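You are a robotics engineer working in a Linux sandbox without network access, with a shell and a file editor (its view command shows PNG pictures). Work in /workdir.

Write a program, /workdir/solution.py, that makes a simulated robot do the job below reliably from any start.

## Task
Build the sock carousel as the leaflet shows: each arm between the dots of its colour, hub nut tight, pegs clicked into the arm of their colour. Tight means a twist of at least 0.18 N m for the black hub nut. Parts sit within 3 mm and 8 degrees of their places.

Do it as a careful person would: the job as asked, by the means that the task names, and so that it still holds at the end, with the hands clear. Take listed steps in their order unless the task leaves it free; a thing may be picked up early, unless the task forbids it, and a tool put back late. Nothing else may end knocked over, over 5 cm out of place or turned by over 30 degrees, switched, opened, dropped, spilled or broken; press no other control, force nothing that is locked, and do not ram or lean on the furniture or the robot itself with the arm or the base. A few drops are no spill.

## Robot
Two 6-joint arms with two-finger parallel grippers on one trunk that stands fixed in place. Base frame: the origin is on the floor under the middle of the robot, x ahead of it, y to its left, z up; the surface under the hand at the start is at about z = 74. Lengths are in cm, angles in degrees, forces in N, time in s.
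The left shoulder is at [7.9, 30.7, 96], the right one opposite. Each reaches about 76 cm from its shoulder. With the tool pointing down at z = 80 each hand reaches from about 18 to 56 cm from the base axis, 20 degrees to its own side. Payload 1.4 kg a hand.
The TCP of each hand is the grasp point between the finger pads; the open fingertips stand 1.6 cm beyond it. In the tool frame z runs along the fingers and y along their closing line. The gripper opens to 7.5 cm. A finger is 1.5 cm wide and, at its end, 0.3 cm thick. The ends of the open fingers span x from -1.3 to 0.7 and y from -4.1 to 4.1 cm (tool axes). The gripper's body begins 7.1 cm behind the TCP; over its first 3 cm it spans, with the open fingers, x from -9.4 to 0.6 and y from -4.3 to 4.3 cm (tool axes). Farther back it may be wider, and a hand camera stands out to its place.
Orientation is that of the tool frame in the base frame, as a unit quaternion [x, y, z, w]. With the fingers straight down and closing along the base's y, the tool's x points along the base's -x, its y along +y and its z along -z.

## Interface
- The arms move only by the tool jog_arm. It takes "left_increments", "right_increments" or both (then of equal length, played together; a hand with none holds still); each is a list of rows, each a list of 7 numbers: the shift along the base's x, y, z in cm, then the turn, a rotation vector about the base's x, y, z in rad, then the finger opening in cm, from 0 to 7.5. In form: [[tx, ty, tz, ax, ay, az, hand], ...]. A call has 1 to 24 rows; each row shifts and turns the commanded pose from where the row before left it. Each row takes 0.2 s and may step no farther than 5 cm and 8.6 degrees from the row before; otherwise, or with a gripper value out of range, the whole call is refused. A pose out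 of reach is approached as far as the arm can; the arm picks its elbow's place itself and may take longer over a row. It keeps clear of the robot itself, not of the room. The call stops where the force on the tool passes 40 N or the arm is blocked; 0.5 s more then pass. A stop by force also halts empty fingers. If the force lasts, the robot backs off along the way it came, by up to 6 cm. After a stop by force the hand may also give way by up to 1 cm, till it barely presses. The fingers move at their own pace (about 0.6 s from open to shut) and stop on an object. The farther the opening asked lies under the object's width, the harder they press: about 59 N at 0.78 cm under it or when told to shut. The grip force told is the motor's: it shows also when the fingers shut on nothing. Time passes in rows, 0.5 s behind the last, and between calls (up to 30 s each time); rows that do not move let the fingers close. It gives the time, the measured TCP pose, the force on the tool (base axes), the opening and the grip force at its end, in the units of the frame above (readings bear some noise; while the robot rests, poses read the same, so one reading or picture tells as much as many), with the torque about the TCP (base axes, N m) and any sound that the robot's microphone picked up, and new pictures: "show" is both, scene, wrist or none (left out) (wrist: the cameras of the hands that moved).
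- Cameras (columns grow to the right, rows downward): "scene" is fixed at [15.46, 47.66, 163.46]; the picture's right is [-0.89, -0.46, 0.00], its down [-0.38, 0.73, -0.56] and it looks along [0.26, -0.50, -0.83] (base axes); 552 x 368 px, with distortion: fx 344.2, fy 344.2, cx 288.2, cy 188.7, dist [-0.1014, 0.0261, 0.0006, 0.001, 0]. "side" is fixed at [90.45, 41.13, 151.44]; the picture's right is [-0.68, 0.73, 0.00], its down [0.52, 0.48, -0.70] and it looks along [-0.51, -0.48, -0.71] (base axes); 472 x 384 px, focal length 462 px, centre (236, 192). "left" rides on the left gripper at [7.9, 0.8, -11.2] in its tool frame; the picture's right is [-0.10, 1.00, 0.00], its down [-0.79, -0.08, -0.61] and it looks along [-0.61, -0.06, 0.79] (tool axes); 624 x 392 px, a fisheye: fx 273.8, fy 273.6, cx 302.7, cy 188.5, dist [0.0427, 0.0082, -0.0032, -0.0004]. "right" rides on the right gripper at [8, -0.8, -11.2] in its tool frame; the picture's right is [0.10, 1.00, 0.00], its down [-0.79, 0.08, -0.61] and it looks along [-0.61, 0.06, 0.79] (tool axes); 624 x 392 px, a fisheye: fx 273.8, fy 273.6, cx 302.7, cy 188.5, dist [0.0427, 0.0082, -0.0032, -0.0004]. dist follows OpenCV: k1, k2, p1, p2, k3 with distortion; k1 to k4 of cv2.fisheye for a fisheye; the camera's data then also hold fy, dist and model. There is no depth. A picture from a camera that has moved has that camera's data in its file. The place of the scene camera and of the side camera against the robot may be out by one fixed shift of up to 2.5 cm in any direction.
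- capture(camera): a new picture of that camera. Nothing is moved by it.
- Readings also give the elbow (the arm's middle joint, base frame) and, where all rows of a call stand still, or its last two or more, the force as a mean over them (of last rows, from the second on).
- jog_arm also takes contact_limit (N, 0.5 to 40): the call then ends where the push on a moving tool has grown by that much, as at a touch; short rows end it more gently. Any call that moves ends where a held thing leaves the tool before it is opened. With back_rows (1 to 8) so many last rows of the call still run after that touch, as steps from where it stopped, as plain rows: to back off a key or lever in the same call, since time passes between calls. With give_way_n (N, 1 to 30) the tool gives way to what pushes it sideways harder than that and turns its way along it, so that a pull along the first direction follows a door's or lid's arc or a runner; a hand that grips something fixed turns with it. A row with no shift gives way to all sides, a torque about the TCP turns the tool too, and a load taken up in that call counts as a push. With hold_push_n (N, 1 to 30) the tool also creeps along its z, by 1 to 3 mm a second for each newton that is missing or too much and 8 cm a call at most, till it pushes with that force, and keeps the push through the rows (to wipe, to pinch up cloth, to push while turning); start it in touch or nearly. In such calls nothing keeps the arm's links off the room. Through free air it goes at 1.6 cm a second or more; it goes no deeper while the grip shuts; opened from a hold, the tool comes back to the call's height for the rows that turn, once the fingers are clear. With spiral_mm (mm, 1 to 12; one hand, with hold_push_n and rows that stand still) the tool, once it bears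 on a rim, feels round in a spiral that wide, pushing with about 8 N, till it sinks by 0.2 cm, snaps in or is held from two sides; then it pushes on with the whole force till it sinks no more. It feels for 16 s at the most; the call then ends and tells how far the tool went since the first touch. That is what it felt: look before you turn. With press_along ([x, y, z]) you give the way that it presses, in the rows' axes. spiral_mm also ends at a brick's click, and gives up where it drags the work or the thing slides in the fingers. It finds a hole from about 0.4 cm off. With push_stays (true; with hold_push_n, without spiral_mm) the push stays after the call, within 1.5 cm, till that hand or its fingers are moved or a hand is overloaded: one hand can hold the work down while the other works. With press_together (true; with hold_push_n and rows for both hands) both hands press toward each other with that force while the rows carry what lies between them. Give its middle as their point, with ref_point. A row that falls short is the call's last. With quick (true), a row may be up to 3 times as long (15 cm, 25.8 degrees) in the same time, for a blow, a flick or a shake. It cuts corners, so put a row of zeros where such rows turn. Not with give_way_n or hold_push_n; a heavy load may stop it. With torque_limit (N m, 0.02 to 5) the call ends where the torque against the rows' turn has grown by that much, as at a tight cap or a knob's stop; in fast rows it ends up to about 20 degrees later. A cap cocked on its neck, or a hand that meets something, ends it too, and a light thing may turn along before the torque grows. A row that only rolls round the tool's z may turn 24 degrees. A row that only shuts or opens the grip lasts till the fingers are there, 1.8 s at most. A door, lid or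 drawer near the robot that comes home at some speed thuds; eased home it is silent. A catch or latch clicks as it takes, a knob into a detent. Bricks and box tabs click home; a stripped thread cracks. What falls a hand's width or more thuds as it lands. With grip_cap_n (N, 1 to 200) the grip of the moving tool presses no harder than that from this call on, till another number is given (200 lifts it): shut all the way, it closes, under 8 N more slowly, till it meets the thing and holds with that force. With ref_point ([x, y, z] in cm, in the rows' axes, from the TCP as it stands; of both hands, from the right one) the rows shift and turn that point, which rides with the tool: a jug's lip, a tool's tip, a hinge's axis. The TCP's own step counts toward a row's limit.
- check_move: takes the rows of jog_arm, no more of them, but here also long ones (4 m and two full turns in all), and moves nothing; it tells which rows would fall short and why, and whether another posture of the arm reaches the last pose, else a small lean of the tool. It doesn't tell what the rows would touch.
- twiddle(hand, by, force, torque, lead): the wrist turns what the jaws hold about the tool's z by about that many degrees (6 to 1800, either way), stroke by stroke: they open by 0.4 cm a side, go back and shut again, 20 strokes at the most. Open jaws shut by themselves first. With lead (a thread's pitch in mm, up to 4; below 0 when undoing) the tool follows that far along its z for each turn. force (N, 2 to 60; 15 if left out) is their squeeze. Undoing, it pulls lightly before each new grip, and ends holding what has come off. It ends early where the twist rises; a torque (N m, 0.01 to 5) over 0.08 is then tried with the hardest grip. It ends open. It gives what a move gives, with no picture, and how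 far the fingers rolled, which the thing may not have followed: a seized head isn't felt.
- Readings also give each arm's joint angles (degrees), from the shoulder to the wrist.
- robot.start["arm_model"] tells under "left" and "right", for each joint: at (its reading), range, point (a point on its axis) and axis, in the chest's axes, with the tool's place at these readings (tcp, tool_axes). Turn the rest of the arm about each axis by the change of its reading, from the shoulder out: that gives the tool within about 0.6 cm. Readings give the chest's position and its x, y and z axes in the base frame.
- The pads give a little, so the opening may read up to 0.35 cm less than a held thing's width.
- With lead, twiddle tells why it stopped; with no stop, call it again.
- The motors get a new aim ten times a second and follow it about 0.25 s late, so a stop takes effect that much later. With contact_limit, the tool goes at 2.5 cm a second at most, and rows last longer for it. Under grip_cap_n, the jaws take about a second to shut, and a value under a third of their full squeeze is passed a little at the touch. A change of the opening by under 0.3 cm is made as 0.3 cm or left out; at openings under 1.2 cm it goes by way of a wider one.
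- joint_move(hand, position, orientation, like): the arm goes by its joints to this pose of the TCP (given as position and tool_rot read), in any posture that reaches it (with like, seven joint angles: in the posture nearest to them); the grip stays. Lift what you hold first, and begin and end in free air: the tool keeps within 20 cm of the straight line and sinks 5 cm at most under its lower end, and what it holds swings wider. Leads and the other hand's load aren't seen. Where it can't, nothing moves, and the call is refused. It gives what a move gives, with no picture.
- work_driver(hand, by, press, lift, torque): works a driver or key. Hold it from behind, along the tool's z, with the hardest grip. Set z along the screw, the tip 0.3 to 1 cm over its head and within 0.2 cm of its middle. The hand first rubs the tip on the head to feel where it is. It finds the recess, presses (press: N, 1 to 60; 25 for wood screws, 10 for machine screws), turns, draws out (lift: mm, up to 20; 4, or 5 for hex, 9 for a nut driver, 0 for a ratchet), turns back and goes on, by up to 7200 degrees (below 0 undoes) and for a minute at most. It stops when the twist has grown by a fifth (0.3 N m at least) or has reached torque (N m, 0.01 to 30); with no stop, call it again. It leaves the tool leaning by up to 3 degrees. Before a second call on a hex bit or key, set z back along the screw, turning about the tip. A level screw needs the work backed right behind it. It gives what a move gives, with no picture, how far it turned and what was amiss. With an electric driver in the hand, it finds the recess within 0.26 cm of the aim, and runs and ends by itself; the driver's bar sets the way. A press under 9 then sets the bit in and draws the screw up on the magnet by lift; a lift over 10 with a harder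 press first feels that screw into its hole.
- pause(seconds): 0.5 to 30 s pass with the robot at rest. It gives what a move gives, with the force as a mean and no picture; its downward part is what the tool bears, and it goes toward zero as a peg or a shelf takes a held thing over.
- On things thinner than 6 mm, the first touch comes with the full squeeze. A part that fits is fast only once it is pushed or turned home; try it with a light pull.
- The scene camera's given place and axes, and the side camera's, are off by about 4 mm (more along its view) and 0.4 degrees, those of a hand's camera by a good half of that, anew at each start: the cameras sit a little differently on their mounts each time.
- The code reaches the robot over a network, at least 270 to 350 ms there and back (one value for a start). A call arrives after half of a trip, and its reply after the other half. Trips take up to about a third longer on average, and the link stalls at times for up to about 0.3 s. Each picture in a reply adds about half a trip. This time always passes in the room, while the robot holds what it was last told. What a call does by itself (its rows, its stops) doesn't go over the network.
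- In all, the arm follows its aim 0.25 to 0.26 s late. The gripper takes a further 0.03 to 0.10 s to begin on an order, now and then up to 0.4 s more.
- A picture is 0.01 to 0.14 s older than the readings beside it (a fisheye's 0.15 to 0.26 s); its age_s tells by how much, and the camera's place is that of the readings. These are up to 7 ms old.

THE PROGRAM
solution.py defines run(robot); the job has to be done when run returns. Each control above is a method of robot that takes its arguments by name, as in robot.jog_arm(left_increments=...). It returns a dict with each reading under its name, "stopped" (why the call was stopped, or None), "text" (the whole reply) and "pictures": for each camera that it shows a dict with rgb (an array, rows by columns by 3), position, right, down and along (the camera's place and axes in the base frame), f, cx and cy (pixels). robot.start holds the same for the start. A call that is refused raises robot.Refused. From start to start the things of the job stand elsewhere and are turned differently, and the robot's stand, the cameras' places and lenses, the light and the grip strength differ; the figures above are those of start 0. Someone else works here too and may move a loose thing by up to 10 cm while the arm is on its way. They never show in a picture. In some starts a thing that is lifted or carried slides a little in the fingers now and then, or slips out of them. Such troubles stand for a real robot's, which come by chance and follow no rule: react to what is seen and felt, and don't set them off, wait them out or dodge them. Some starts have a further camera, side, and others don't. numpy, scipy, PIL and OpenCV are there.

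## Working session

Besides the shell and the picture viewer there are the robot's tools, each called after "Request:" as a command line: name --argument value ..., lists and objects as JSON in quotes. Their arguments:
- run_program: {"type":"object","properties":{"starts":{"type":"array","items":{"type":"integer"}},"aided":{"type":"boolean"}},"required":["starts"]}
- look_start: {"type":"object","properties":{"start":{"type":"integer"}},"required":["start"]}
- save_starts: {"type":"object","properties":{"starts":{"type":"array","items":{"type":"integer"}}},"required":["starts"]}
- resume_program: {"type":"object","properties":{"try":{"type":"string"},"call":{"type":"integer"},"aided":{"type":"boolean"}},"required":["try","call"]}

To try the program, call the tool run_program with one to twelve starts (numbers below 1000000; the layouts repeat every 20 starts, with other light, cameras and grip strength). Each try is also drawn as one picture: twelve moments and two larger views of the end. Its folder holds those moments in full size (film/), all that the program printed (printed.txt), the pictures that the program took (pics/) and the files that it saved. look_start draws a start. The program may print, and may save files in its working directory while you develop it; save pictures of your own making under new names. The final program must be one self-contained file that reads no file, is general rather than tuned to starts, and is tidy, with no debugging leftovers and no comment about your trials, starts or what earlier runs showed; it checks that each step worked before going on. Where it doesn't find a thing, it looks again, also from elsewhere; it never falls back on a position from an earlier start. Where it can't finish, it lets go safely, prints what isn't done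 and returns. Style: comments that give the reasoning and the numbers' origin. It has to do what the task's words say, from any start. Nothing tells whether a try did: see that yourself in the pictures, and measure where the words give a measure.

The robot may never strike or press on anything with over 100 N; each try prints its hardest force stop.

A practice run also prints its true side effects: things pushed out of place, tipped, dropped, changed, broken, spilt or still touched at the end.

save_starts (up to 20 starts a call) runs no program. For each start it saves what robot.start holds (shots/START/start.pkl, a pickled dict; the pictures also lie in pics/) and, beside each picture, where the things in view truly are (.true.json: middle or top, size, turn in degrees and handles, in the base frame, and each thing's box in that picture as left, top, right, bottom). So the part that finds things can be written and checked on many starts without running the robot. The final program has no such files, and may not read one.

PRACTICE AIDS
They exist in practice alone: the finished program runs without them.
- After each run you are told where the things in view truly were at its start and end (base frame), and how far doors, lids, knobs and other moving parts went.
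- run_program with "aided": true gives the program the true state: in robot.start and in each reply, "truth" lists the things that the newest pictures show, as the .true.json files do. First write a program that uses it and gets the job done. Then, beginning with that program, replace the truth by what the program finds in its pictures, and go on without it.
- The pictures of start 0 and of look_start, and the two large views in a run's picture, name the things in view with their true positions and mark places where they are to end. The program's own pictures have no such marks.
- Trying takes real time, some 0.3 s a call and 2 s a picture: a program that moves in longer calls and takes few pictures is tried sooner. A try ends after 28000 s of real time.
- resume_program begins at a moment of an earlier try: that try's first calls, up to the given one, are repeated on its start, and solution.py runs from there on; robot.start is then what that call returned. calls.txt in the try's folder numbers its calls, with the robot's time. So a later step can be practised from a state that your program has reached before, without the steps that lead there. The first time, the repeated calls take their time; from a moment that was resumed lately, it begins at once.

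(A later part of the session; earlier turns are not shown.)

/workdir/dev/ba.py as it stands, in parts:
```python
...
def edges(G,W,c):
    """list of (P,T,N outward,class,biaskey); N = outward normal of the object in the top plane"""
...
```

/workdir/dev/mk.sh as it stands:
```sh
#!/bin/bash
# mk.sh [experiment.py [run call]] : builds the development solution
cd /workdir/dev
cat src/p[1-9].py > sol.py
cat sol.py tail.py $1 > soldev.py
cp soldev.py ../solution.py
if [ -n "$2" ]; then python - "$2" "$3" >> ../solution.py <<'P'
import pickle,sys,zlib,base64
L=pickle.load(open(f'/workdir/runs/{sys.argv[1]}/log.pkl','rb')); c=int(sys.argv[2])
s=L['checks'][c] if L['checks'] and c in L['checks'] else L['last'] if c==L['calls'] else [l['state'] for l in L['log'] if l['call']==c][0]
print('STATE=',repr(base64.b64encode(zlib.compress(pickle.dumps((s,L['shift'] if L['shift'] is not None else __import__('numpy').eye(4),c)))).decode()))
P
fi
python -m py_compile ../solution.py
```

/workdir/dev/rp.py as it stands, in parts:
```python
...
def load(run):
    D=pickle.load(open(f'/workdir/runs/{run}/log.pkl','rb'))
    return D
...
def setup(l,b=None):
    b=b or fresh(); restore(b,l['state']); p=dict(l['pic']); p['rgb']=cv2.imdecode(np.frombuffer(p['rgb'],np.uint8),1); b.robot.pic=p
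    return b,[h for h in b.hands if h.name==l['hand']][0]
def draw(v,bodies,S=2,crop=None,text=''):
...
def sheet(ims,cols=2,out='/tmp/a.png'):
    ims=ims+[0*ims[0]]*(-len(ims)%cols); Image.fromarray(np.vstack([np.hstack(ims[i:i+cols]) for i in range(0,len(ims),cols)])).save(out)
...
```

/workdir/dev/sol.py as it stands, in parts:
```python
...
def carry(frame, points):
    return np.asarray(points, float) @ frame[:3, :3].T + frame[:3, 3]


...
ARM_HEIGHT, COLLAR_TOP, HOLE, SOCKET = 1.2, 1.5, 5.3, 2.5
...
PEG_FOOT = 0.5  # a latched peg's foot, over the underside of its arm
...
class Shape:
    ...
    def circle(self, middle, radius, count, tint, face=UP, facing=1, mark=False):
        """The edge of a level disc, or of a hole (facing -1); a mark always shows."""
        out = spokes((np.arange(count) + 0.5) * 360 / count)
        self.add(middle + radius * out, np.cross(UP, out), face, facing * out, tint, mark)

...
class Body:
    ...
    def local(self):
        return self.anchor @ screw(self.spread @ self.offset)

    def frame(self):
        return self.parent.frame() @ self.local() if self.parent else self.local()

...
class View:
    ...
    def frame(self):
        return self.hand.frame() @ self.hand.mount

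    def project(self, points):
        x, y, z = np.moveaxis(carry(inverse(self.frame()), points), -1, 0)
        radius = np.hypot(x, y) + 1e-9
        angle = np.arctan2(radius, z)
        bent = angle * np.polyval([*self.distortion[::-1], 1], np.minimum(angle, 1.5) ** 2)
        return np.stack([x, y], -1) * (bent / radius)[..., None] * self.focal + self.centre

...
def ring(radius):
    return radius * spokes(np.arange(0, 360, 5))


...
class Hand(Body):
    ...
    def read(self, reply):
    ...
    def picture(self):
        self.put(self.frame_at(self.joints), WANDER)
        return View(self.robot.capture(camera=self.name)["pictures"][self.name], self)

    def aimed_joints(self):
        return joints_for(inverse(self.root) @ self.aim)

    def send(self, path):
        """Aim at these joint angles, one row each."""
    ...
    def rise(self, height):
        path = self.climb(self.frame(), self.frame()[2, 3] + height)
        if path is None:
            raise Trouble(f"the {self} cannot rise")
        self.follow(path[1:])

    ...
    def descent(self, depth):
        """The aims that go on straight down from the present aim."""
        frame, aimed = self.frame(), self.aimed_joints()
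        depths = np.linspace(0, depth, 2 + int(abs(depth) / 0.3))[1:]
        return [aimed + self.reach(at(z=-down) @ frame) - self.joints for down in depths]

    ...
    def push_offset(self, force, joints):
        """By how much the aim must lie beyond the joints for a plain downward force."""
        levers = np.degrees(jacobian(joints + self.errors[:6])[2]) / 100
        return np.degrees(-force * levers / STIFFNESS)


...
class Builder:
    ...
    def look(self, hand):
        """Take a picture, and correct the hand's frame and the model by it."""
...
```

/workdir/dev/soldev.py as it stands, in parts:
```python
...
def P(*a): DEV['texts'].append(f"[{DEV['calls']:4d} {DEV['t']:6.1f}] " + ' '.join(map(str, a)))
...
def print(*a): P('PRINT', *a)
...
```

View /tmp/a.png

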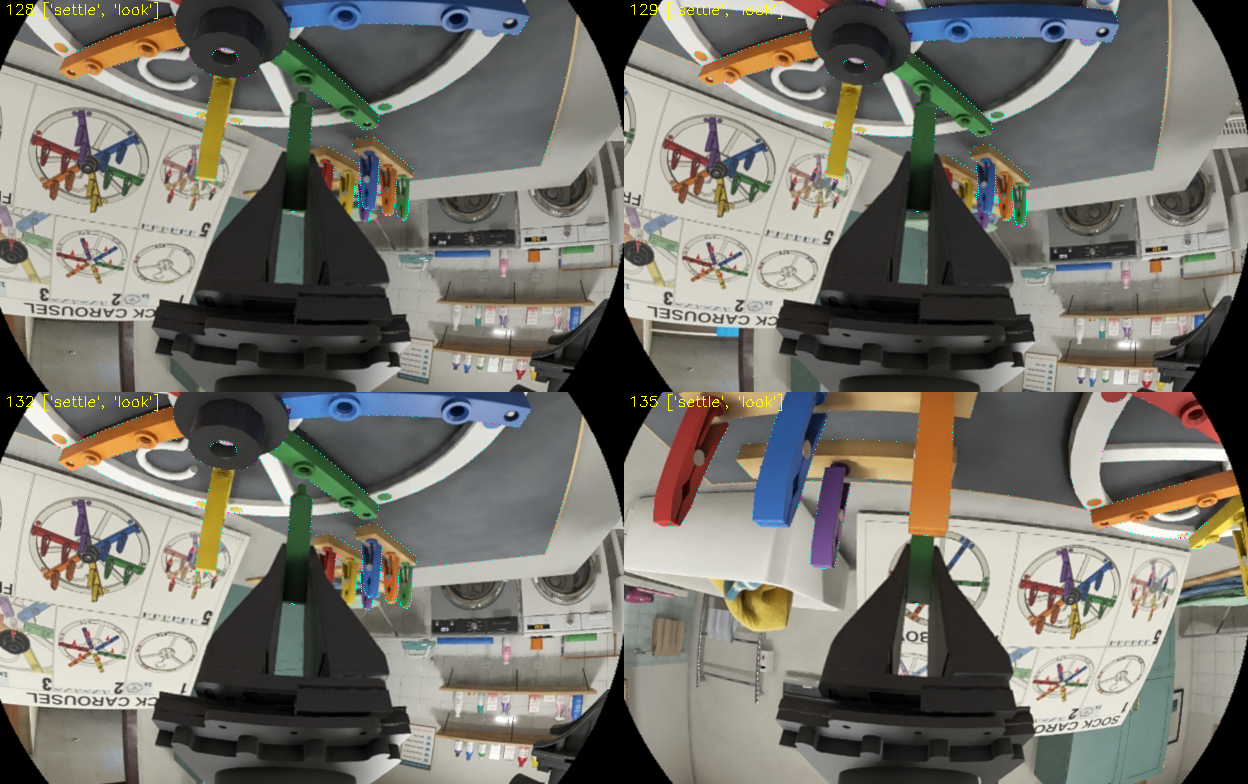

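```bash
cd /workdir; awk '{n=substr($0,2,4)+0; if(n>=41 && n<=66) print}' runs/028_start105/log.txt | cut -c1-230; cat dev/rp.py
```

```text
[  41  101.8]   look15 l sup 0.91 corr [ 0.14  0.14 -0.17  0.13 -0.18  0.23] wheel [48.93  4.42] 0.1 161/165 purple arm 59/61 off [-0.04 -0.03 -0.05  0.33 -0.46  0.07] 
[  41  101.8] ==== STEP green arm
[  41  101.8]   pick left green arm lean 5 [ -4.73  44.61  90.62  45.35  -7.25 -85.15]
[  41  101.8]   route room 3.6 rows 24 top 82.6
[  44  110.8]   look16 l sup 0.95 corr [ 0.   -0.37  0.25 -0.98 -0.68 -0.34] wheel [48.93  4.42] 0.1 22/22 green arm 74/81 off [0. 0. 0. 0. 0. 0.] 
[  45  115.0]     stroke [-0.06 -0.02  0.59 -0.28  0.09  0.05]
[  46  115.0]   look17 l sup 0.95 corr [ 0.03 -0.1   0.08 -0.37 -0.39  0.  ] wheel [48.93  4.42] 0.1 13/13 green arm 75/81 off [0. 0. 0. 0. 0. 0.] 
[  46  115.0]   settled [-0.01 -0.11  0.67 -0.65 -0.3  -0.03] q [ -4.44  42.75  88.57  50.11  -6.62 -85.31] lag [ 0.45  0.86  0.6  -0.16  0.85  0.65]
[  48  119.8]   width 1.3
[  49  119.8]   look18 l sup 0.96 corr [ 0.01 -0.01  0.    0.1   0.19 -0.07] wheel [48.93  4.42] 0.1 0/0 green arm 44/45 off [0. 0. 0. 0. 0. 0.] 
[  50  122.1]   route room 2.2 rows 11 top 82.8
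[  52  125.5]   look19 l sup 0.96 corr [ 0.05  0.41 -0.19  0.62 -0.26  0.5 ] wheel [48.88  4.44] 0.1 174/181 green arm 41/45 off [-0.   -0.   -0.   -0.04  0.02  0.  ] 
[  53  129.9]     stroke [-0.02  0.09  0.67  0.06  0.38  0.24]
[  54  129.9]   look20 l sup 0.95 corr [-0.16 -0.22  0.02 -0.1   0.04 -0.47] wheel [48.84  4.43] 0.0 166/171 green arm 40/46 off [-0.   -0.   -0.   -0.04  0.04  0.01] 
[  55  134.2]     stroke [-0.09 -0.05 -0.01 -0.21 -0.28 -0.15]
[  56  138.0]     stroke [ 0.   -0.1  -0.01 -0.13 -0.19 -0.07]
[  57  141.6]     stroke [-0.07  0.08 -0.17  0.04  0.14  0.07]
[  58  145.2]     stroke [-0.06  0.04 -0.04 -0.04  0.05 -0.09]
[  59  145.2]   look21 l sup 0.96 corr [0.02 0.01 0.02 0.1  0.01 0.03] wheel [48.84  4.43] -0.0 156/162 green arm 44/46 off [-0.   -0.   -0.   -0.12  0.03  0.01] 
[  59  145.2]   settled [-0.06  0.05 -0.03 -0.08 -0.84 -0.01] q [-24.94  55.55  65.07  58.41  -6.44 -64.52] lag [ 0.37  1.51  0.94 -1.3   1.01  0.55]
[  61  147.9]   look22 l sup 0.90 corr [-0.03  0.02  0.01 -0.1   0.09  0.14] wheel [48.87  4.43] 0.1 135/145 green arm 36/46 off [ 0.   -0.    0.   -0.05 -0.03 -0.01] 
[  63  151.3]   width 2.8
[  65  153.1]   look23 l sup 0.95 corr [ 0.09  0.19 -0.15  0.16 -0.11  0.08] wheel [48.84  4.44] -0.1 151/160 green arm 58/61 off [ 0.   -0.03 -0.04  0.11 -0.23  0.12] 
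[  65  153.1] ==== STEP red arm
[  65  153.1]   pick right red arm lean 10 [ 18.4   27.77 120.75  25.92   9.91  75.64]
[  65  153.1]   route room 13.6 rows 32 top 97.2
"""replay helpers"""
import sys,pickle,glob,builtins; sys.path.insert(0,'/workdir/dev')
import numpy as np,cv2
from PIL import Image
import sol; from sol import *
_t=open('/workdir/dev/tail.py').read(); exec(_t[_t.index('def _bodies'):_t.index('class _Spy')])
np.set_printoptions(precision=2,suppress=True,linewidth=200)
class FR:
    start=pickle.load(open('/workdir/shots/0/start.pkl','rb'))
    def capture(s,camera): return {'pictures':{camera:s.pic}}
def load(run):
    D=pickle.load(open(f'/workdir/runs/{run}/log.pkl','rb'))
    return D
_B=[]
def fresh():
    if not _B: _B.append(Builder(FR()))
    b=_B[0]
    for a in b.kit.arms.values(): a.shape=arm_shape(a.tint)
    return b
def setup(l,b=None):
    b=b or fresh(); restore(b,l['state']); p=dict(l['pic']); p['rgb']=cv2.imdecode(np.frombuffer(p['rgb'],np.uint8),1); b.robot.pic=p
    return b,[h for h in b.hands if h.name==l['hand']][0]
def draw(v,bodies,S=2,crop=None,text=''):
    im=cv2.resize((v.light**(1/2.2)*255).astype(np.uint8),None,fx=S,fy=S,interpolation=cv2.INTER_CUBIC)
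    if bodies:
        o=Outline(v,bodies,bodies)
        if len(o.points):
            off,f=v.find_edges(o,np.full(len(o.points),2))
            for p,e,k in zip(o.pixels,off,f): cv2.circle(im,tuple(np.round((p+.5)*S-.5).astype(int)),1 if S>1.2 else 0,(0,255,255) if k and abs(e)<1 else (255,0,255),-1)
    if crop: im=im[int(crop[1]*S):int(crop[3]*S),int(crop[0]*S):int(crop[2]*S)].copy()
    cv2.putText(im,text,(4,14),0,.5,(255,255,0),1); return im
def sheet(ims,cols=2,out='/tmp/a.png'):
    ims=ims+[0*ims[0]]*(-len(ims)%cols); Image.fromarray(np.vstack([np.hstack(ims[i:i+cols]) for i in range(0,len(ims),cols)])).save(out)
def show(run,ns,S=1,cols=2,crop=None,fit=True):
    L=load(run)['log']; ims=[]
    for l in L:
        if l['n'] in ns:
            b,h=setup(l)
            try: v=b.look(h) if fit else h.picture()
            except Trouble as t: print(l['n'],t); v=h.picture()
            ims.append(draw(v,b.kit.known if fit else [],S,crop,f"{l['n']} {l['where'][-2:]}"))
    sheet(ims,cols)
if __name__=='__main__':
    a=sys.argv; show(a[1],list(map(int,a[2].split(','))),float(a[3]) if len(a)>3 else 1,int(a[4]) if len(a)>4 else 2,tuple(map(int,a[5].split(','))) if len(a)>5 and a[5]!='-' else None,len(a)<=6)
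```

```bash
cd /workdir/dev; cat hv2.py; python rp.py 028_start105 125,128,130,132 4 2 225,40,385,160; cp /tmp/a.png /tmp/b.png;  python rp.py 028_start105 125,128,130,132 4 2 225,40,385,160 raw
```

```text
from rp import *
# held part zoom with masks; args run:n ...
class R: pass
ims=[]; S=4
for a in sys.argv[1:]:
    run,n=a.split(':'); D=load(run); l=[l for l in D['log'] if l['n']==int(n)][0]
    b,h=setup(l); peg=h.held
    if run<'027':
        r=R(); r.start=pickle.load(open(f"/workdir/shots/{run.split('start')[1]}/start.pkl",'rb')); m=Hand(r,h.name).mount
        peg.put(m@inverse(h.mount)@peg.local(),peg.spread,h); F=h.frame()@h.mount@inverse(m); h.mount=m; h.put(F,WANDER); h.calibrate()
    try: v=b.look(h)
    except Trouble: v=h.picture()
    c=(270,40,345,250) if h.name=='right' else (262,40,337,250)
    im=draw(v,[],S,None,''); im=((im/255)**.7*255).astype(np.uint8)
    cs,_=cv2.findContours(cv2.resize((v.free>0).astype(np.uint8),None,fx=S,fy=S,interpolation=0),cv2.RETR_LIST,cv2.CHAIN_APPROX_NONE); cv2.drawContours(im,cs,-1,(255,255,255),1)
    o=Outline(v,[peg],b.kit.known)
    if len(o.points):
        off,f=v.find_edges(o,np.full(len(o.points),2))
        for p,e,k in zip(o.pixels,off,f): cv2.circle(im,tuple(np.round((p+.5)*S-.5).astype(int)),1,(0,255,255) if k and abs(e)<1 else (255,0,255),-1)
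    im=im[c[1]*S:c[3]*S,c[0]*S:c[2]*S].copy(); cv2.putText(im,a[4:],(4,14),0,.5,(255,255,0),1); ims.append(im)
    print(a,v.confirmed.get(peg),v.expected.get(peg),h.width)
sheet(ims,min(len(ims),6))
```

View /tmp/b.png

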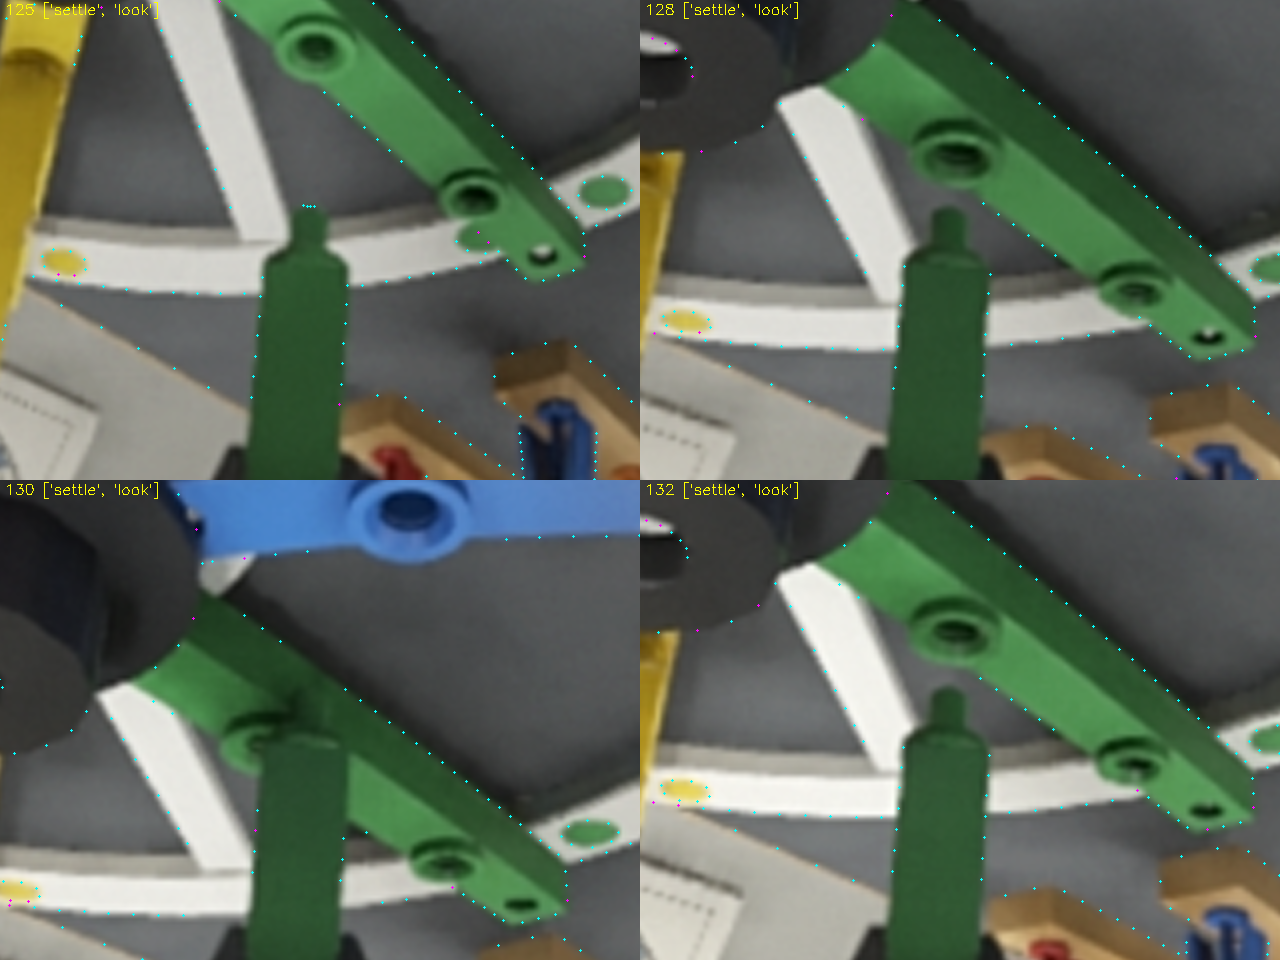

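```bash
cd /workdir; awk '{n=substr($0,2,4)+0; if(n>=478 && n<=497) print}' runs/028_start105/log.txt | cut -c1-230; cd dev; python hv2.py 028_start105:124 028_start105:125 028_start105:128 028_start105:129 028_start105:132 028_start105:133; cat e12.py
```

```text
[ 478 1085.3]   look120 r sup 0.90 corr [-0.01 -0.01  0.01 -0.07 -0.04  0.  ] wheel [49.61  3.69] 0.0 96/106 yellow peg 11/12 off [-0.   -0.    0.01 -0.03  0.   -0.  ]  foot [-0.1  -0.06  0.77]
[ 478 1085.3]   settled [ 0.12 -0.02  0.17  0.08  0.06  0.04] q [38.17 56.45 56.71 29.22 -3.72 -6.12] lag [ 0.14  1.64  0.8  -1.68  1.08  0.78]
[ 483 1094.6]   TEXT ['heard: snap']
[ 484 1096.4]   pressed True calls 6 height 1.77 [ 0.18  0.21 -1.81  0.49 -0.76  0.33]
[ 486 1099.0]   width 3.0
[ 488 1101.0]   look121 r sup 0.90 corr [-0.15  0.1  -0.31  0.05  0.27  0.36] wheel [50.09  3.97] 0.2 101/106 yellow peg 22/24 off [ 0.01 -0.01  0.   -0.12  0.69 -3.12] 
[ 488 1101.0] ==== STEP green peg
[ 488 1101.0]   pick right green peg lean 35 [ 16.52  46.92  81.12  14.85  -9.12 -13.21]
[ 488 1101.0]   route room 3.2 rows 13 top 88.3
[ 490 1106.0]   look122 r sup 0.97 corr [-0.03  0.48  0.13  0.37 -0.02  0.44] wheel [50.1   4.02] 0.2 58/61 green peg 42/42 off [-0.02 -0.    0.    0.07 -0.27  0.05] 
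[ 491 1110.4]     stroke [-0.23  0.19  0.63 -0.16  0.24  0.12]
[ 492 1110.4]   look123 r sup 0.95 corr [ 0.19 -0.38  0.3  -0.03 -0.22 -0.66] wheel [50.12  4.07] 0.2 51/56 green peg 34/36 off [-0.01 -0.    0.    0.08 -0.15 -0.04] 
[ 492 1110.4]   settled [-0.07 -0.2   0.93 -0.21 -0.09 -0.37] q [ 16.42  42.46  78.41  22.1   -9.58 -13.09] lag [ 0.45  1.01  0.41 -0.12  0.85  0.65]
[ 494 1116.8]   width 1.12
[ 495 1116.8]   look124 r sup 0.90 corr [-0.06  0.02  0.02 -0.07  0.    0.14] wheel [50.03  4.05] 0.5 51/62 green peg 4/4 off [0. 0. 0. 0. 0. 0.] 
[ 496 1119.4]   route room 3.0 rows 21 top 91.5
028_start105:124 4 4 1.12
028_start105:125 21 22 1.12
028_start105:128 18 18 1.1
028_start105:129 15 18 1.1
028_start105:132 18 18 1.1
028_start105:133 8 8 1.1
B0=(37.5,-6)
def run(robot):
    R=H(robot,'right'); rng=np.random.default_rng(0); REC=[]
    LP=np.array([.45,1.35,1.0,1.9,.85,.65]); LN=np.array([.45,1.6,1.1,1.05,.85,.65])
    for name,P,T in (('a',[38,-12,90],tool(90,0)),('b',[56,-8,90],tool(30,30))):
        R.go(np.array(P)+[0,0,6],T)
        for var in ('pre8','diag6','diag12','ease','fast','two'):
            E=[];E2=[]
            for it in range(8):
                p=np.array(P)+np.r_[rng.uniform(-.2,.2,2),0]; Q=lambda z:ik('right',p+[0,0,z],T); qb=Q(0)
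                v=qb-Q(1.5); s=np.where(v>=-1e-3,1,-1); lag=np.where(s>0,LP,-LN); A=s*np.maximum(np.abs(v),[.8,1,1,1,1.2,1.2]); qc=ik('right',R.cp,R.cR)
                q1=qb-A-np.where(s>0,LN,-LP); pre=[(qc+q1)/2,q1,q1]
                if var=='pre8':
                    qa=Q(2.5); q1=qa-lag-s; qs=[(qc+q1)/2,q1,q1,qa,qa+lag]+[Q(2.5*(1-(i+1)/8))+lag for i in range(8)]
                if var=='diag6': qs=pre+[qb-A*(1-t)+lag for t in np.arange(0,7)/6]
                if var=='diag12': qs=pre+[qb-A*(1-t)+lag for t in np.arange(0,13)/12]
                if var=='ease': qs=pre+[qb-A*t+lag for t in (.8,.5,.3,.17,.09,.04,.015,0)]
                if var=='fast': qs=pre+[qb-A*t+lag for t in (.5,0)]
                if var=='two':
                    R.send(pre+[qb-A*t+lag for t in (1,.8,.6,.45)]); qs=[qb-A*t+lag for t in (.3,.15,0)]
                R.send(qs); e=R.q-qb; E.append(np.r_[R.p-p,e]); p1=R.p.copy(); REC.append((name,var,qb,s,lag,R.q.copy()))
                if it%2:
                    R.send([Q(-z)+lag for z in (.25,.5,.75)]); E2.append(R.p-p1)
            E=np.array(E); print(name,var,s,'mean',E.mean(0),'\n      sd',E.std(0,ddof=1),'cont',np.mean(E2,0),np.std(E2,0,ddof=1))
    pickle.dump(REC,open('rec.pkl','wb'))
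```

```bash
cd /workdir/dev; cat > x4.py <<'E'
def EXPERIMENT(b):
    hand=b.hands[0]; peg=hand.held; arm=b.kit.arms[peg.tint]
    def rep(s):
        r=hand.reply; P(s,'F',r['right_ft_force'],'T',r['right_ft_torque'],'read',hand.reading[:3,3],'q',hand.joints,'aim-q',hand.aimed_joints()-hand.joints,hand.snapped)
        try: b.look(hand)
        except Trouble as t: P(t)
    rep('start')
    h=peg.frame()[2,3]-(arm.frame()[2,3]+PEG_FOOT); P('height',h)
    D=hand.descent(h)
    hand.send(D[:3]); rep('half')
    hand.send(D[3:]); rep('down')
    aimed, offset = hand.aimed_joints(), hand.push_offset(1, hand.joints)
    force=0
    try:
        while not hand.snapped and force<34:
            hand.send([aimed + offset * (force + more) for more in (1, 2, 3, 4)]); force+=4; rep('F%d'%force)
    except Trouble as t: P(t); rep('stop')
    P(hand.reply['text'])
    hand.rise(4); rep('risen')
    goal=hand.aim; r=b.robot.joint_move(hand='right',position=[float(x) for x in goal[:3,3]],orientation=[float(x) for x in Rotation.from_matrix(goal[:3,:3]).as_quat()]); hand.read(r); P(r['text']); rep('jm')
    hand.rise(2); rep('risen'); hand.send(hand.descent(2)); rep('down')
E
./mk.sh x4.py 028_start105 504
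```

```text
(no output)
```

Request:
resume_program --try "028_start105" --call 504

```text
start 105: the program ran to its end; ended at 1173 s after 29 calls; force stops 0; side effects: sock green peg0 is still touched; picture: runs/029_start105/film.png
truly, at the start (base frame, cm): red carousel arm middle [37.5, -21.0, 75.6], turned -90.0 degrees; orange carousel arm middle [37.5, 29.0, 75.6], turned -90.0 degrees; yellow carousel arm middle [42.5, -21.0, 75.6], turned -90.0 degrees; green carousel arm middle [47.5, 29.0, 75.6], turned -90.0 degrees; blue carousel arm middle [47.5, -21.0, 75.6], turned -90.0 degrees; purple carousel arm middle [42.5, 29.0, 75.6], turned -90.0 degrees; red swivel peg middle [60.0, 24.5, 78.7], turned 0.0 degrees; red swivel peg middle [54.0, -26.9, 78.7], turned 0.0 degrees; orange swivel peg middle [54.0, 29.7, 78.7], turned 0.0 degrees; orange swivel peg middle [54.0, -16.5, 78.7], turned 0.0 degrees; yellow swivel peg middle [60.0, -26.9, 78.7], turned 0.0 degrees; yellow swivel peg middle [60.0, 29.7, 78.7], turned 0.0 degrees; green swivel peg middle [60.0, -16.5, 78.7], turned 0.0 degrees; green swivel peg middle [54.0, 34.9, 78.7], turned 0.0 degrees; blue swivel peg middle [54.0, -21.7, 78.7], turned 0.0 degrees; blue swivel peg middle [54.0, 24.5, 78.7], turned 0.0 degrees
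truly, at the end (base frame, cm): red carousel arm middle [50.3, -4.1, 76.4], turned -90.0 degrees; orange carousel arm middle [57.2, -0.2, 76.4], turned -30.0 degrees; yellow carousel arm middle [57.2, 7.7, 76.4], turned -150.0 degrees; green carousel arm middle [50.5, 11.7, 76.4], turned -90.0 degrees; blue carousel arm middle [43.6, 7.7, 76.4], turned 150.0 degrees; purple carousel arm middle [43.5, -0.2, 76.4], turned 30.0 degrees; red swivel peg middle [60.0, 24.5, 78.7], turned 0.0 degrees; red swivel peg middle [54.0, -26.9, 78.7], turned 0.0 degrees; orange swivel peg middle [54.0, 29.7, 78.7], turned 0.0 degrees; orange swivel peg middle [54.0, -16.5, 78.7], turned 0.0 degrees; yellow swivel peg middle [55.0, 6.5, 79.8], turned 30.0 degrees; yellow swivel peg middle [60.0, 29.7, 78.7], turned 0.0 degrees; green swivel peg middle [49.9, 8.7, 84.7], turned 46.0 degrees; green swivel peg middle [54.0, 34.9, 78.7], turned 0.0 degrees; blue swivel peg middle [54.0, -21.7, 78.7], turned 0.0 degrees; blue swivel peg middle [54.0, 24.5, 78.7], turned 0.0 degrees
```

```bash
cd /workdir; cut -c1-250 runs/029_start105/log.txt; cd dev; python rp.py 029_start105 1,2,3,4,6,9 4 3 250,50,355,150 raw
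```

```text
[ 504    0.0] start F [1.2, 0.1, 3.2] T [-0.08, 0.09, -0.08] read [49.39  9.53 84.48] q [41.76 48.49 74.84 13.71  2.91  3.28] aim-q [ 0.3   1.34  1.47 -2.09  1.05  0.77] False
[ 505    0.0]   look1 r sup 0.92 corr [ 0.02  0.01  0.1   0.13 -0.12 -0.1 ] wheel [50.15  4.17] 0.1 87/90 green peg 18/18 off [-0.02 -0.    0.   -0.    0.23  0.  ]  foot [-0.04 -0.06  0.54]
[ 505    0.0] height 1.544412106862353
[ 506 1141.9] half F [0.7, 0.4, 4.0] T [-0.15, 0.08, -0.07] read [49.42  9.57 83.86] q [41.74 49.01 75.49 12.34  2.97  3.2 ] aim-q [ 0.31  1.48  1.46 -2.03  1.    0.85] False
[ 507 1141.9]   look2 r sup 0.92 corr [ 0.   -0.01  0.   -0.13 -0.    0.06] wheel [50.15  4.18] 0.2 85/90 green peg 18/18 off [-0.02 -0.    0.   -0.04  0.2   0.  ]  foot [-0.03 -0.08 -0.05]
[ 508 1144.2] down F [0.4, -0.2, 5.5] T [-0.1, 0.12, -0.08] read [49.62  9.76 83.84] q [41.79 48.99 76.19 10.57  2.87  3.31] aim-q [ 0.27  2.2   1.33 -1.53  1.1   0.74] False
[ 509 1144.2]   look3 r sup 0.91 corr [-0.02 -0.01  0.04  0.06  0.07 -0.08] wheel [50.21  4.31] -0.2 79/84 green peg 18/18 off [-0.02  0.    0.    0.02  0.18  0.  ]  foot [-0.13 -0.22 -0.03]
[ 510 1146.5] F4 F [-3.0, -3.0, 9.0] T [-0.1, 0.18, -0.11] read [49.54  9.78 83.66] q [41.83 49.19 76.13 10.67  2.99  3.46] aim-q [0.22 3.61 2.42 1.23 0.91 0.6 ] False
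[ 511 1146.5]   look4 r sup 0.92 corr [ 0.1   0.01  0.17  0.15 -0.28 -0.09] wheel [50.22  4.32] -0.1 77/85 green peg 18/18 off [-0.02 -0.    0.   -0.01  0.17  0.  ]  foot [-0.12 -0.2  -0.04]
[ 512 1149.0] F8 F [-0.3, -0.5, 16.1] T [-0.2, 0.19, -0.02] read [49.48  9.77 83.5 ] q [41.83 49.17 76.59 10.15  3.11  3.46] aim-q [0.23 5.23 3.01 4.57 0.71 0.59] False
[ 513 1149.0]   look5 r sup 0.93 corr [ 0.09  0.02  0.15 -0.08 -0.16  0.12] wheel [50.25  4.32] -0.1 79/85 green peg 18/18 off [-0.02 -0.    0.   -0.03  0.18  0.  ]  foot [-0.09 -0.19 -0.04]
[ 514 1151.4] F12 F [-0.1, -0.8, 18.1] T [-0.11, 0.14, -0.09] read [49.4   9.81 83.36] q [41.89 49.37 76.44 10.34  3.21  3.59] aim-q [0.17 6.64 4.2  7.22 0.53 0.46] False
[ 515 1151.4]   look6 r sup 0.91 corr [ 0.08 -0.01  0.14  0.24 -0.24 -0.22] wheel [50.23  4.32] -0.1 78/84 green peg 18/18 off [-0.01 -0.    0.   -0.03  0.15  0.  ]  foot [-0.09 -0.18 -0.04]
[ 516 1154.0] F16 F [-1.6, -1.4, 21.0] T [-0.09, 0.11, -0.07] read [49.1   9.63 82.94] q [41.87 49.47 76.82 10.68  3.51  3.64] aim-q [0.19 8.15 4.83 9.74 0.15 0.4 ] False
[ 517 1154.0]   look7 r sup 0.91 corr [ 0.32  0.21  0.41  0.4  -0.76 -0.16] wheel [50.24  4.35] -0.2 77/84 green peg 18/18 off [-0.02 -0.    0.   -0.03  0.16  0.  ]  foot [-0.07 -0.17 -0.04]
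[ 518 1156.6] F20 F [-2.9, -4.2, 23.9] T [0.01, 0.0, -0.02] read [48.98  9.6  82.53] q [41.98 49.88 76.82 10.71  3.31  3.53] aim-q [ 0.07  9.36  5.85 12.55  0.28  0.51] False
[ 519 1156.6]   look8 r sup 0.92 corr [ 0.11  0.03  0.4   0.37 -0.32  0.11] wheel [50.24  4.34] -0.2 77/84 green peg 18/18 off [-0.01 -0.   -0.   -0.03  0.14  0.  ]  foot [-0.05 -0.16 -0.04]
[ 520 1159.1] F24 F [-1.2, -1.0, 26.3] T [0.02, -0.04, -0.05] read [48.82  9.57 82.06] q [42.01 50.35 76.78 10.83  3.49  3.51] aim-q [ 0.05 10.51  6.9  15.29  0.03  0.52] False
[ 521 1159.1]   look9 r sup 0.92 corr [ 0.17  0.03  0.47  0.26 -0.52 -0.12] wheel [50.24  4.34] -0.1 77/84 green peg 18/18 off [-0.01 -0.    0.   -0.05  0.13  0.  ]  foot [-0.04 -0.15 -0.04]
[ 522 1162.0]   TEXT ['stops so far: 1', 'stopped in row 4 (right hand): the arm was blocked; the commanded pose is now the measured one']
[ 522 1162.0] the right hand was stopped: stopped in row 4 (right hand): the arm was blocked; the commanded pose is now the measured one
[ 522 1162.0] stop F [-1.1, -0.5, 2.7] T [-0.03, 0.0, -0.05] read [49.53  9.67 83.67] q [41.71 48.67 77.4   9.35  3.22  3.72] aim-q [0. 0. 0. 0. 0. 0.] False
[ 523 1162.0] the right hand's picture does not fit the model
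[ 523 1162.0] time: 1162.0
left_position: [25.6, 42.79, 96.11]
left_tool_rot: [-0.216, 0.976, -0.028, -0.005]
left_ft_force: [-0.6, 1.0, 0.5]
left_ft_torque: [0.01, 0.0, -0.01]
left_grip_width: 5.36
left_grip_force: 0.1
left_joint angles: [-33.5, 2.9, 0.0, 106.2, 72.6, 87.2, -8.6]
left_elbow: [8.78, 31.81, 122.39]
right_position: [49.53, 9.67, 83.67]
right_tool_rot: [-0.367, 0.849, 0.148, 0.35]
right_ft_force: [-1.1, -0.5, 2.7]
right_ft_torque: [-0.03, 0.0, -0.05]
right_grip_width: 1.1
right_grip_force: 50.9
right_joint angles: [41.7, 48.7, 0.0, 77.2, 9.6, 86.9, -3.7]
right_elbow: [22.32, -15.49, 113.41]
right joints allow a turn about the tool's z of: [120.0, -110.0]
chest position: [-0.02, -0.0, 96.01]
chest axes: [[1.0, -0.0001, 0.0], [0.0001, 1.0, 0.0], [0.0, 0.0, 1.0]]
stops so far: 1
stopped in row 4 (right hand): the arm was blocked; the commanded pose is now the measured one
[ 524 1164.7]   TEXT ['stops so far: 1']
[ 524 1164.7] risen F [1.9, 2.1, -2.7] T [0.05, -0.04, 0.0] read [48.92  9.07 85.04] q [41.7  48.08 73.01 18.28  3.12  3.76] aim-q [ 0.01 -3.9  -0.97  0.14  0.1  -0.04] False
[ 525 1164.7]   look11 r sup 0.55 corr [-0.81 -0.11 -1.54 -2.18  2.02  0.74] wheel [50.24  4.34] -0.1 14/99 green peg 17/18 off [-0.01 -0.    0.   -0.06  0.12  0.  ]  foot [1.   0.82 1.42]
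[ 526 1166.5]   TEXT ['stops so far: 1']
[ 526 1166.5] time: 1166.5
left_position: [25.61, 42.79, 96.1]
left_tool_rot: [-0.216, 0.976, -0.028, -0.005]
left_ft_force: [0.4, 0.0, 0.6]
left_ft_torque: [-0.01, -0.03, -0.05]
left_grip_width: 5.36
left_grip_force: 0.1
left_joint angles: [-33.5, 3.0, 0.0, 106.2, 72.6, 87.2, -8.6]
left_elbow: [8.79, 31.9, 122.4]
right_position: [49.23, 9.22, 86.7]
right_tool_rot: [-0.368, 0.857, 0.14, 0.333]
right_ft_force: [0.0, -0.4, -2.8]
right_ft_torque: [0.02, 0.0, 0.01]
right_grip_width: 1.1
right_grip_force: 50.9
right_joint angles: [41.6, 46.4, 0.0, 72.9, 18.3, 86.9, -3.8]
right_elbow: [21.8, -16.0, 114.22]
chest position: [-0.01, 0.01, 96.01]
chest axes: [[1.0, 0.0, 0.0], [0.0, 1.0, 0.0], [0.0, 0.0, 1.0]]
stops so far: 1
[ 526 1166.5] jm F [0.0, -0.4, -2.8] T [0.02, 0.0, 0.01] read [49.23  9.22 86.7 ] q [41.65 46.51 72.74 18.49  2.96  3.68] aim-q [ 0.06 -2.34 -0.7  -0.08  0.27  0.04] False
[ 527 1166.5]   refit green peg right hand 18 -> 21 22 [-0.54 -0.    0.42  0.02 -8.07 -0.05]
[ 527 1166.5]   look12 r sup 0.91 corr [-0.16 -0.04 -0.46  0.9   0.29 -0.07] wheel [50.24  4.3 ] -0.2 92/98 green peg 21/22 off [ 0.12  0.    0.    0.   -1.41  0.  ] 
[ 528 1168.9]   TEXT ['stops so far: 1']
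[ 528 1168.9] risen F [-0.2, 0.1, -3.1] T [0.05, -0.05, 0.0] read [48.93  8.91 87.96] q [41.6  45.63 70.7  22.68  3.06  3.81] aim-q [ 0.05 -1.98 -1.52  1.44 -0.11 -0.13] False
[ 529 1168.9]   look13 r sup 0.90 corr [-0.05 -0.03 -0.06  0.05  0.03 -0.1 ] wheel [50.24  4.26] -0.2 97/103 green peg 21/22 off [ 0.   -0.01 -0.   -0.03 -0.07  0.01] 
[ 530 1171.9]   TEXT ['stops so far: 1']
[ 530 1171.9] down F [5.2, 3.7, 0.8] T [-0.1, 0.11, -0.03] read [49.02  8.99 87.9 ] q [41.6  45.69 70.92 22.04  3.02  3.7 ] aim-q [ 0.05 -0.74  0.65 -1.63 -0.06 -0.02] False
[ 531 1171.9]   look14 r sup 0.91 corr [ 0.01  0.01  0.14 -0.04  0.    0.09] wheel [50.23  4.27] -0.2 97/103 green peg 20/22 off [-0.    0.01 -0.    0.05  0.02  0.  ] 
[ 531 1171.9] cpu 6.410804558 pics 14
```

View /tmp/a.png

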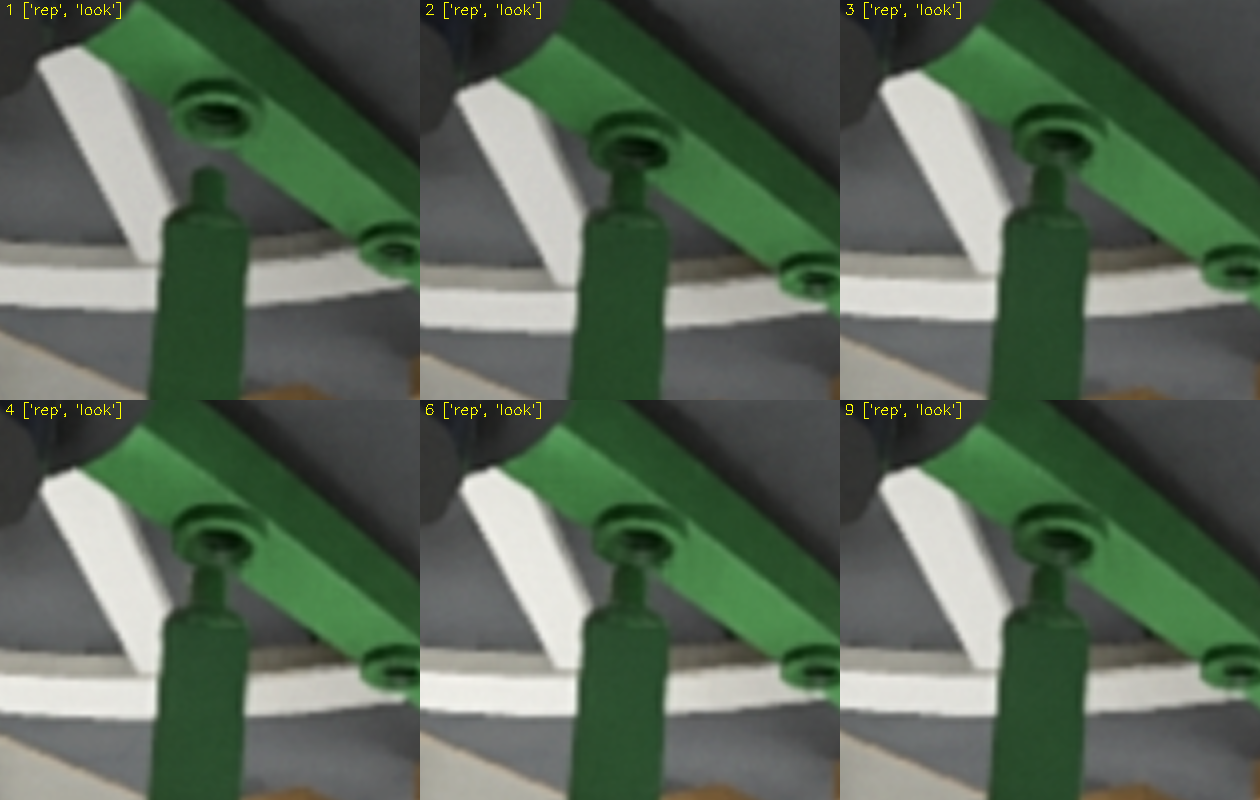

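```bash
cd /workdir/dev; cat > sv.py <<'E'
from rp import *
# socket + held peg overlay; args run:n ...
ims=[]; S=5
for a in sys.argv[1:]:
    run,n=a.split(':'); D=load(run); l=[l for l in D['log'] if l['n']==int(n)][0]
    b,h=setup(l); peg=h.held
    try: v=b.look(h)
    except Trouble: v=h.picture()
    arm=b.kit.arms[peg.tint]
    im=draw(v,b.kit.known,S,None,''); im=((im/255)**.8*255).astype(np.uint8)
    def dots(P,c):
        for p in v.project(P): cv2.circle(im,tuple(np.round((p+.5)*S-.5).astype(int)),1,c,-1)
    for e in (1,-1):
        dots(carry(arm.frame(),ring(0.6)[::3]+[e*SOCKET,0,COLLAR_TOP]),(255,255,0)); dots(carry(arm.frame(),[[e*SOCKET,0,COLLAR_TOP]]),(255,255,0))
    dots(carry(peg.frame(),peg.shape.edges[peg.shape.edges[:,2]<1.7,:3]),(255,0,0))
    t=v.project(peg.frame()[:3,3]); c=[int(t[0]-45),int(t[1]-45),int(t[0]+45),int(t[1]+45)]
    im=im[c[1]*S:c[3]*S,c[0]*S:c[2]*S].copy(); cv2.putText(im,a[4:],(4,14),0,.5,(255,255,0),1); ims.append(im)
    print(a,v.confirmed.get(peg),v.expected.get(peg),h.width, 'arm off',arm.spread@arm.offset, 'peg in hand',peg.local()[:3,3])
sheet(ims,min(len(ims),3))
E
python sv.py 028_start105:125 028_start105:128 029_start105:2 029_start105:13 028_start105:120 028_start105:119
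```

```text
028_start105:125 21 22 1.12 arm off [-0.05 -0.02  0.    0.    0.    0.01] peg in hand [ 2.82 -0.02  4.91]
028_start105:128 18 18 1.1 arm off [-0.03 -0.03  0.    0.    0.    0.07] peg in hand [ 3.09 -0.01  4.85]
029_start105:2 18 18 1.1 arm off [-0.02 -0.03  0.    0.    0.    0.14] peg in hand [ 3.09 -0.02  4.8 ]
029_start105:13 21 22 1.1 arm off [ 0.01 -0.06  0.    0.    0.    0.02] peg in hand [ 2.67 -0.05  5.08]
028_start105:120 11 12 1.1 arm off [ 0.    0.    0.    0.    0.   -0.06] peg in hand [2.76 0.   5.29]
028_start105:119 8 10 1.1 arm off [0.   0.   0.   0.   0.   0.01] peg in hand [2.77 0.01 5.3 ]
```

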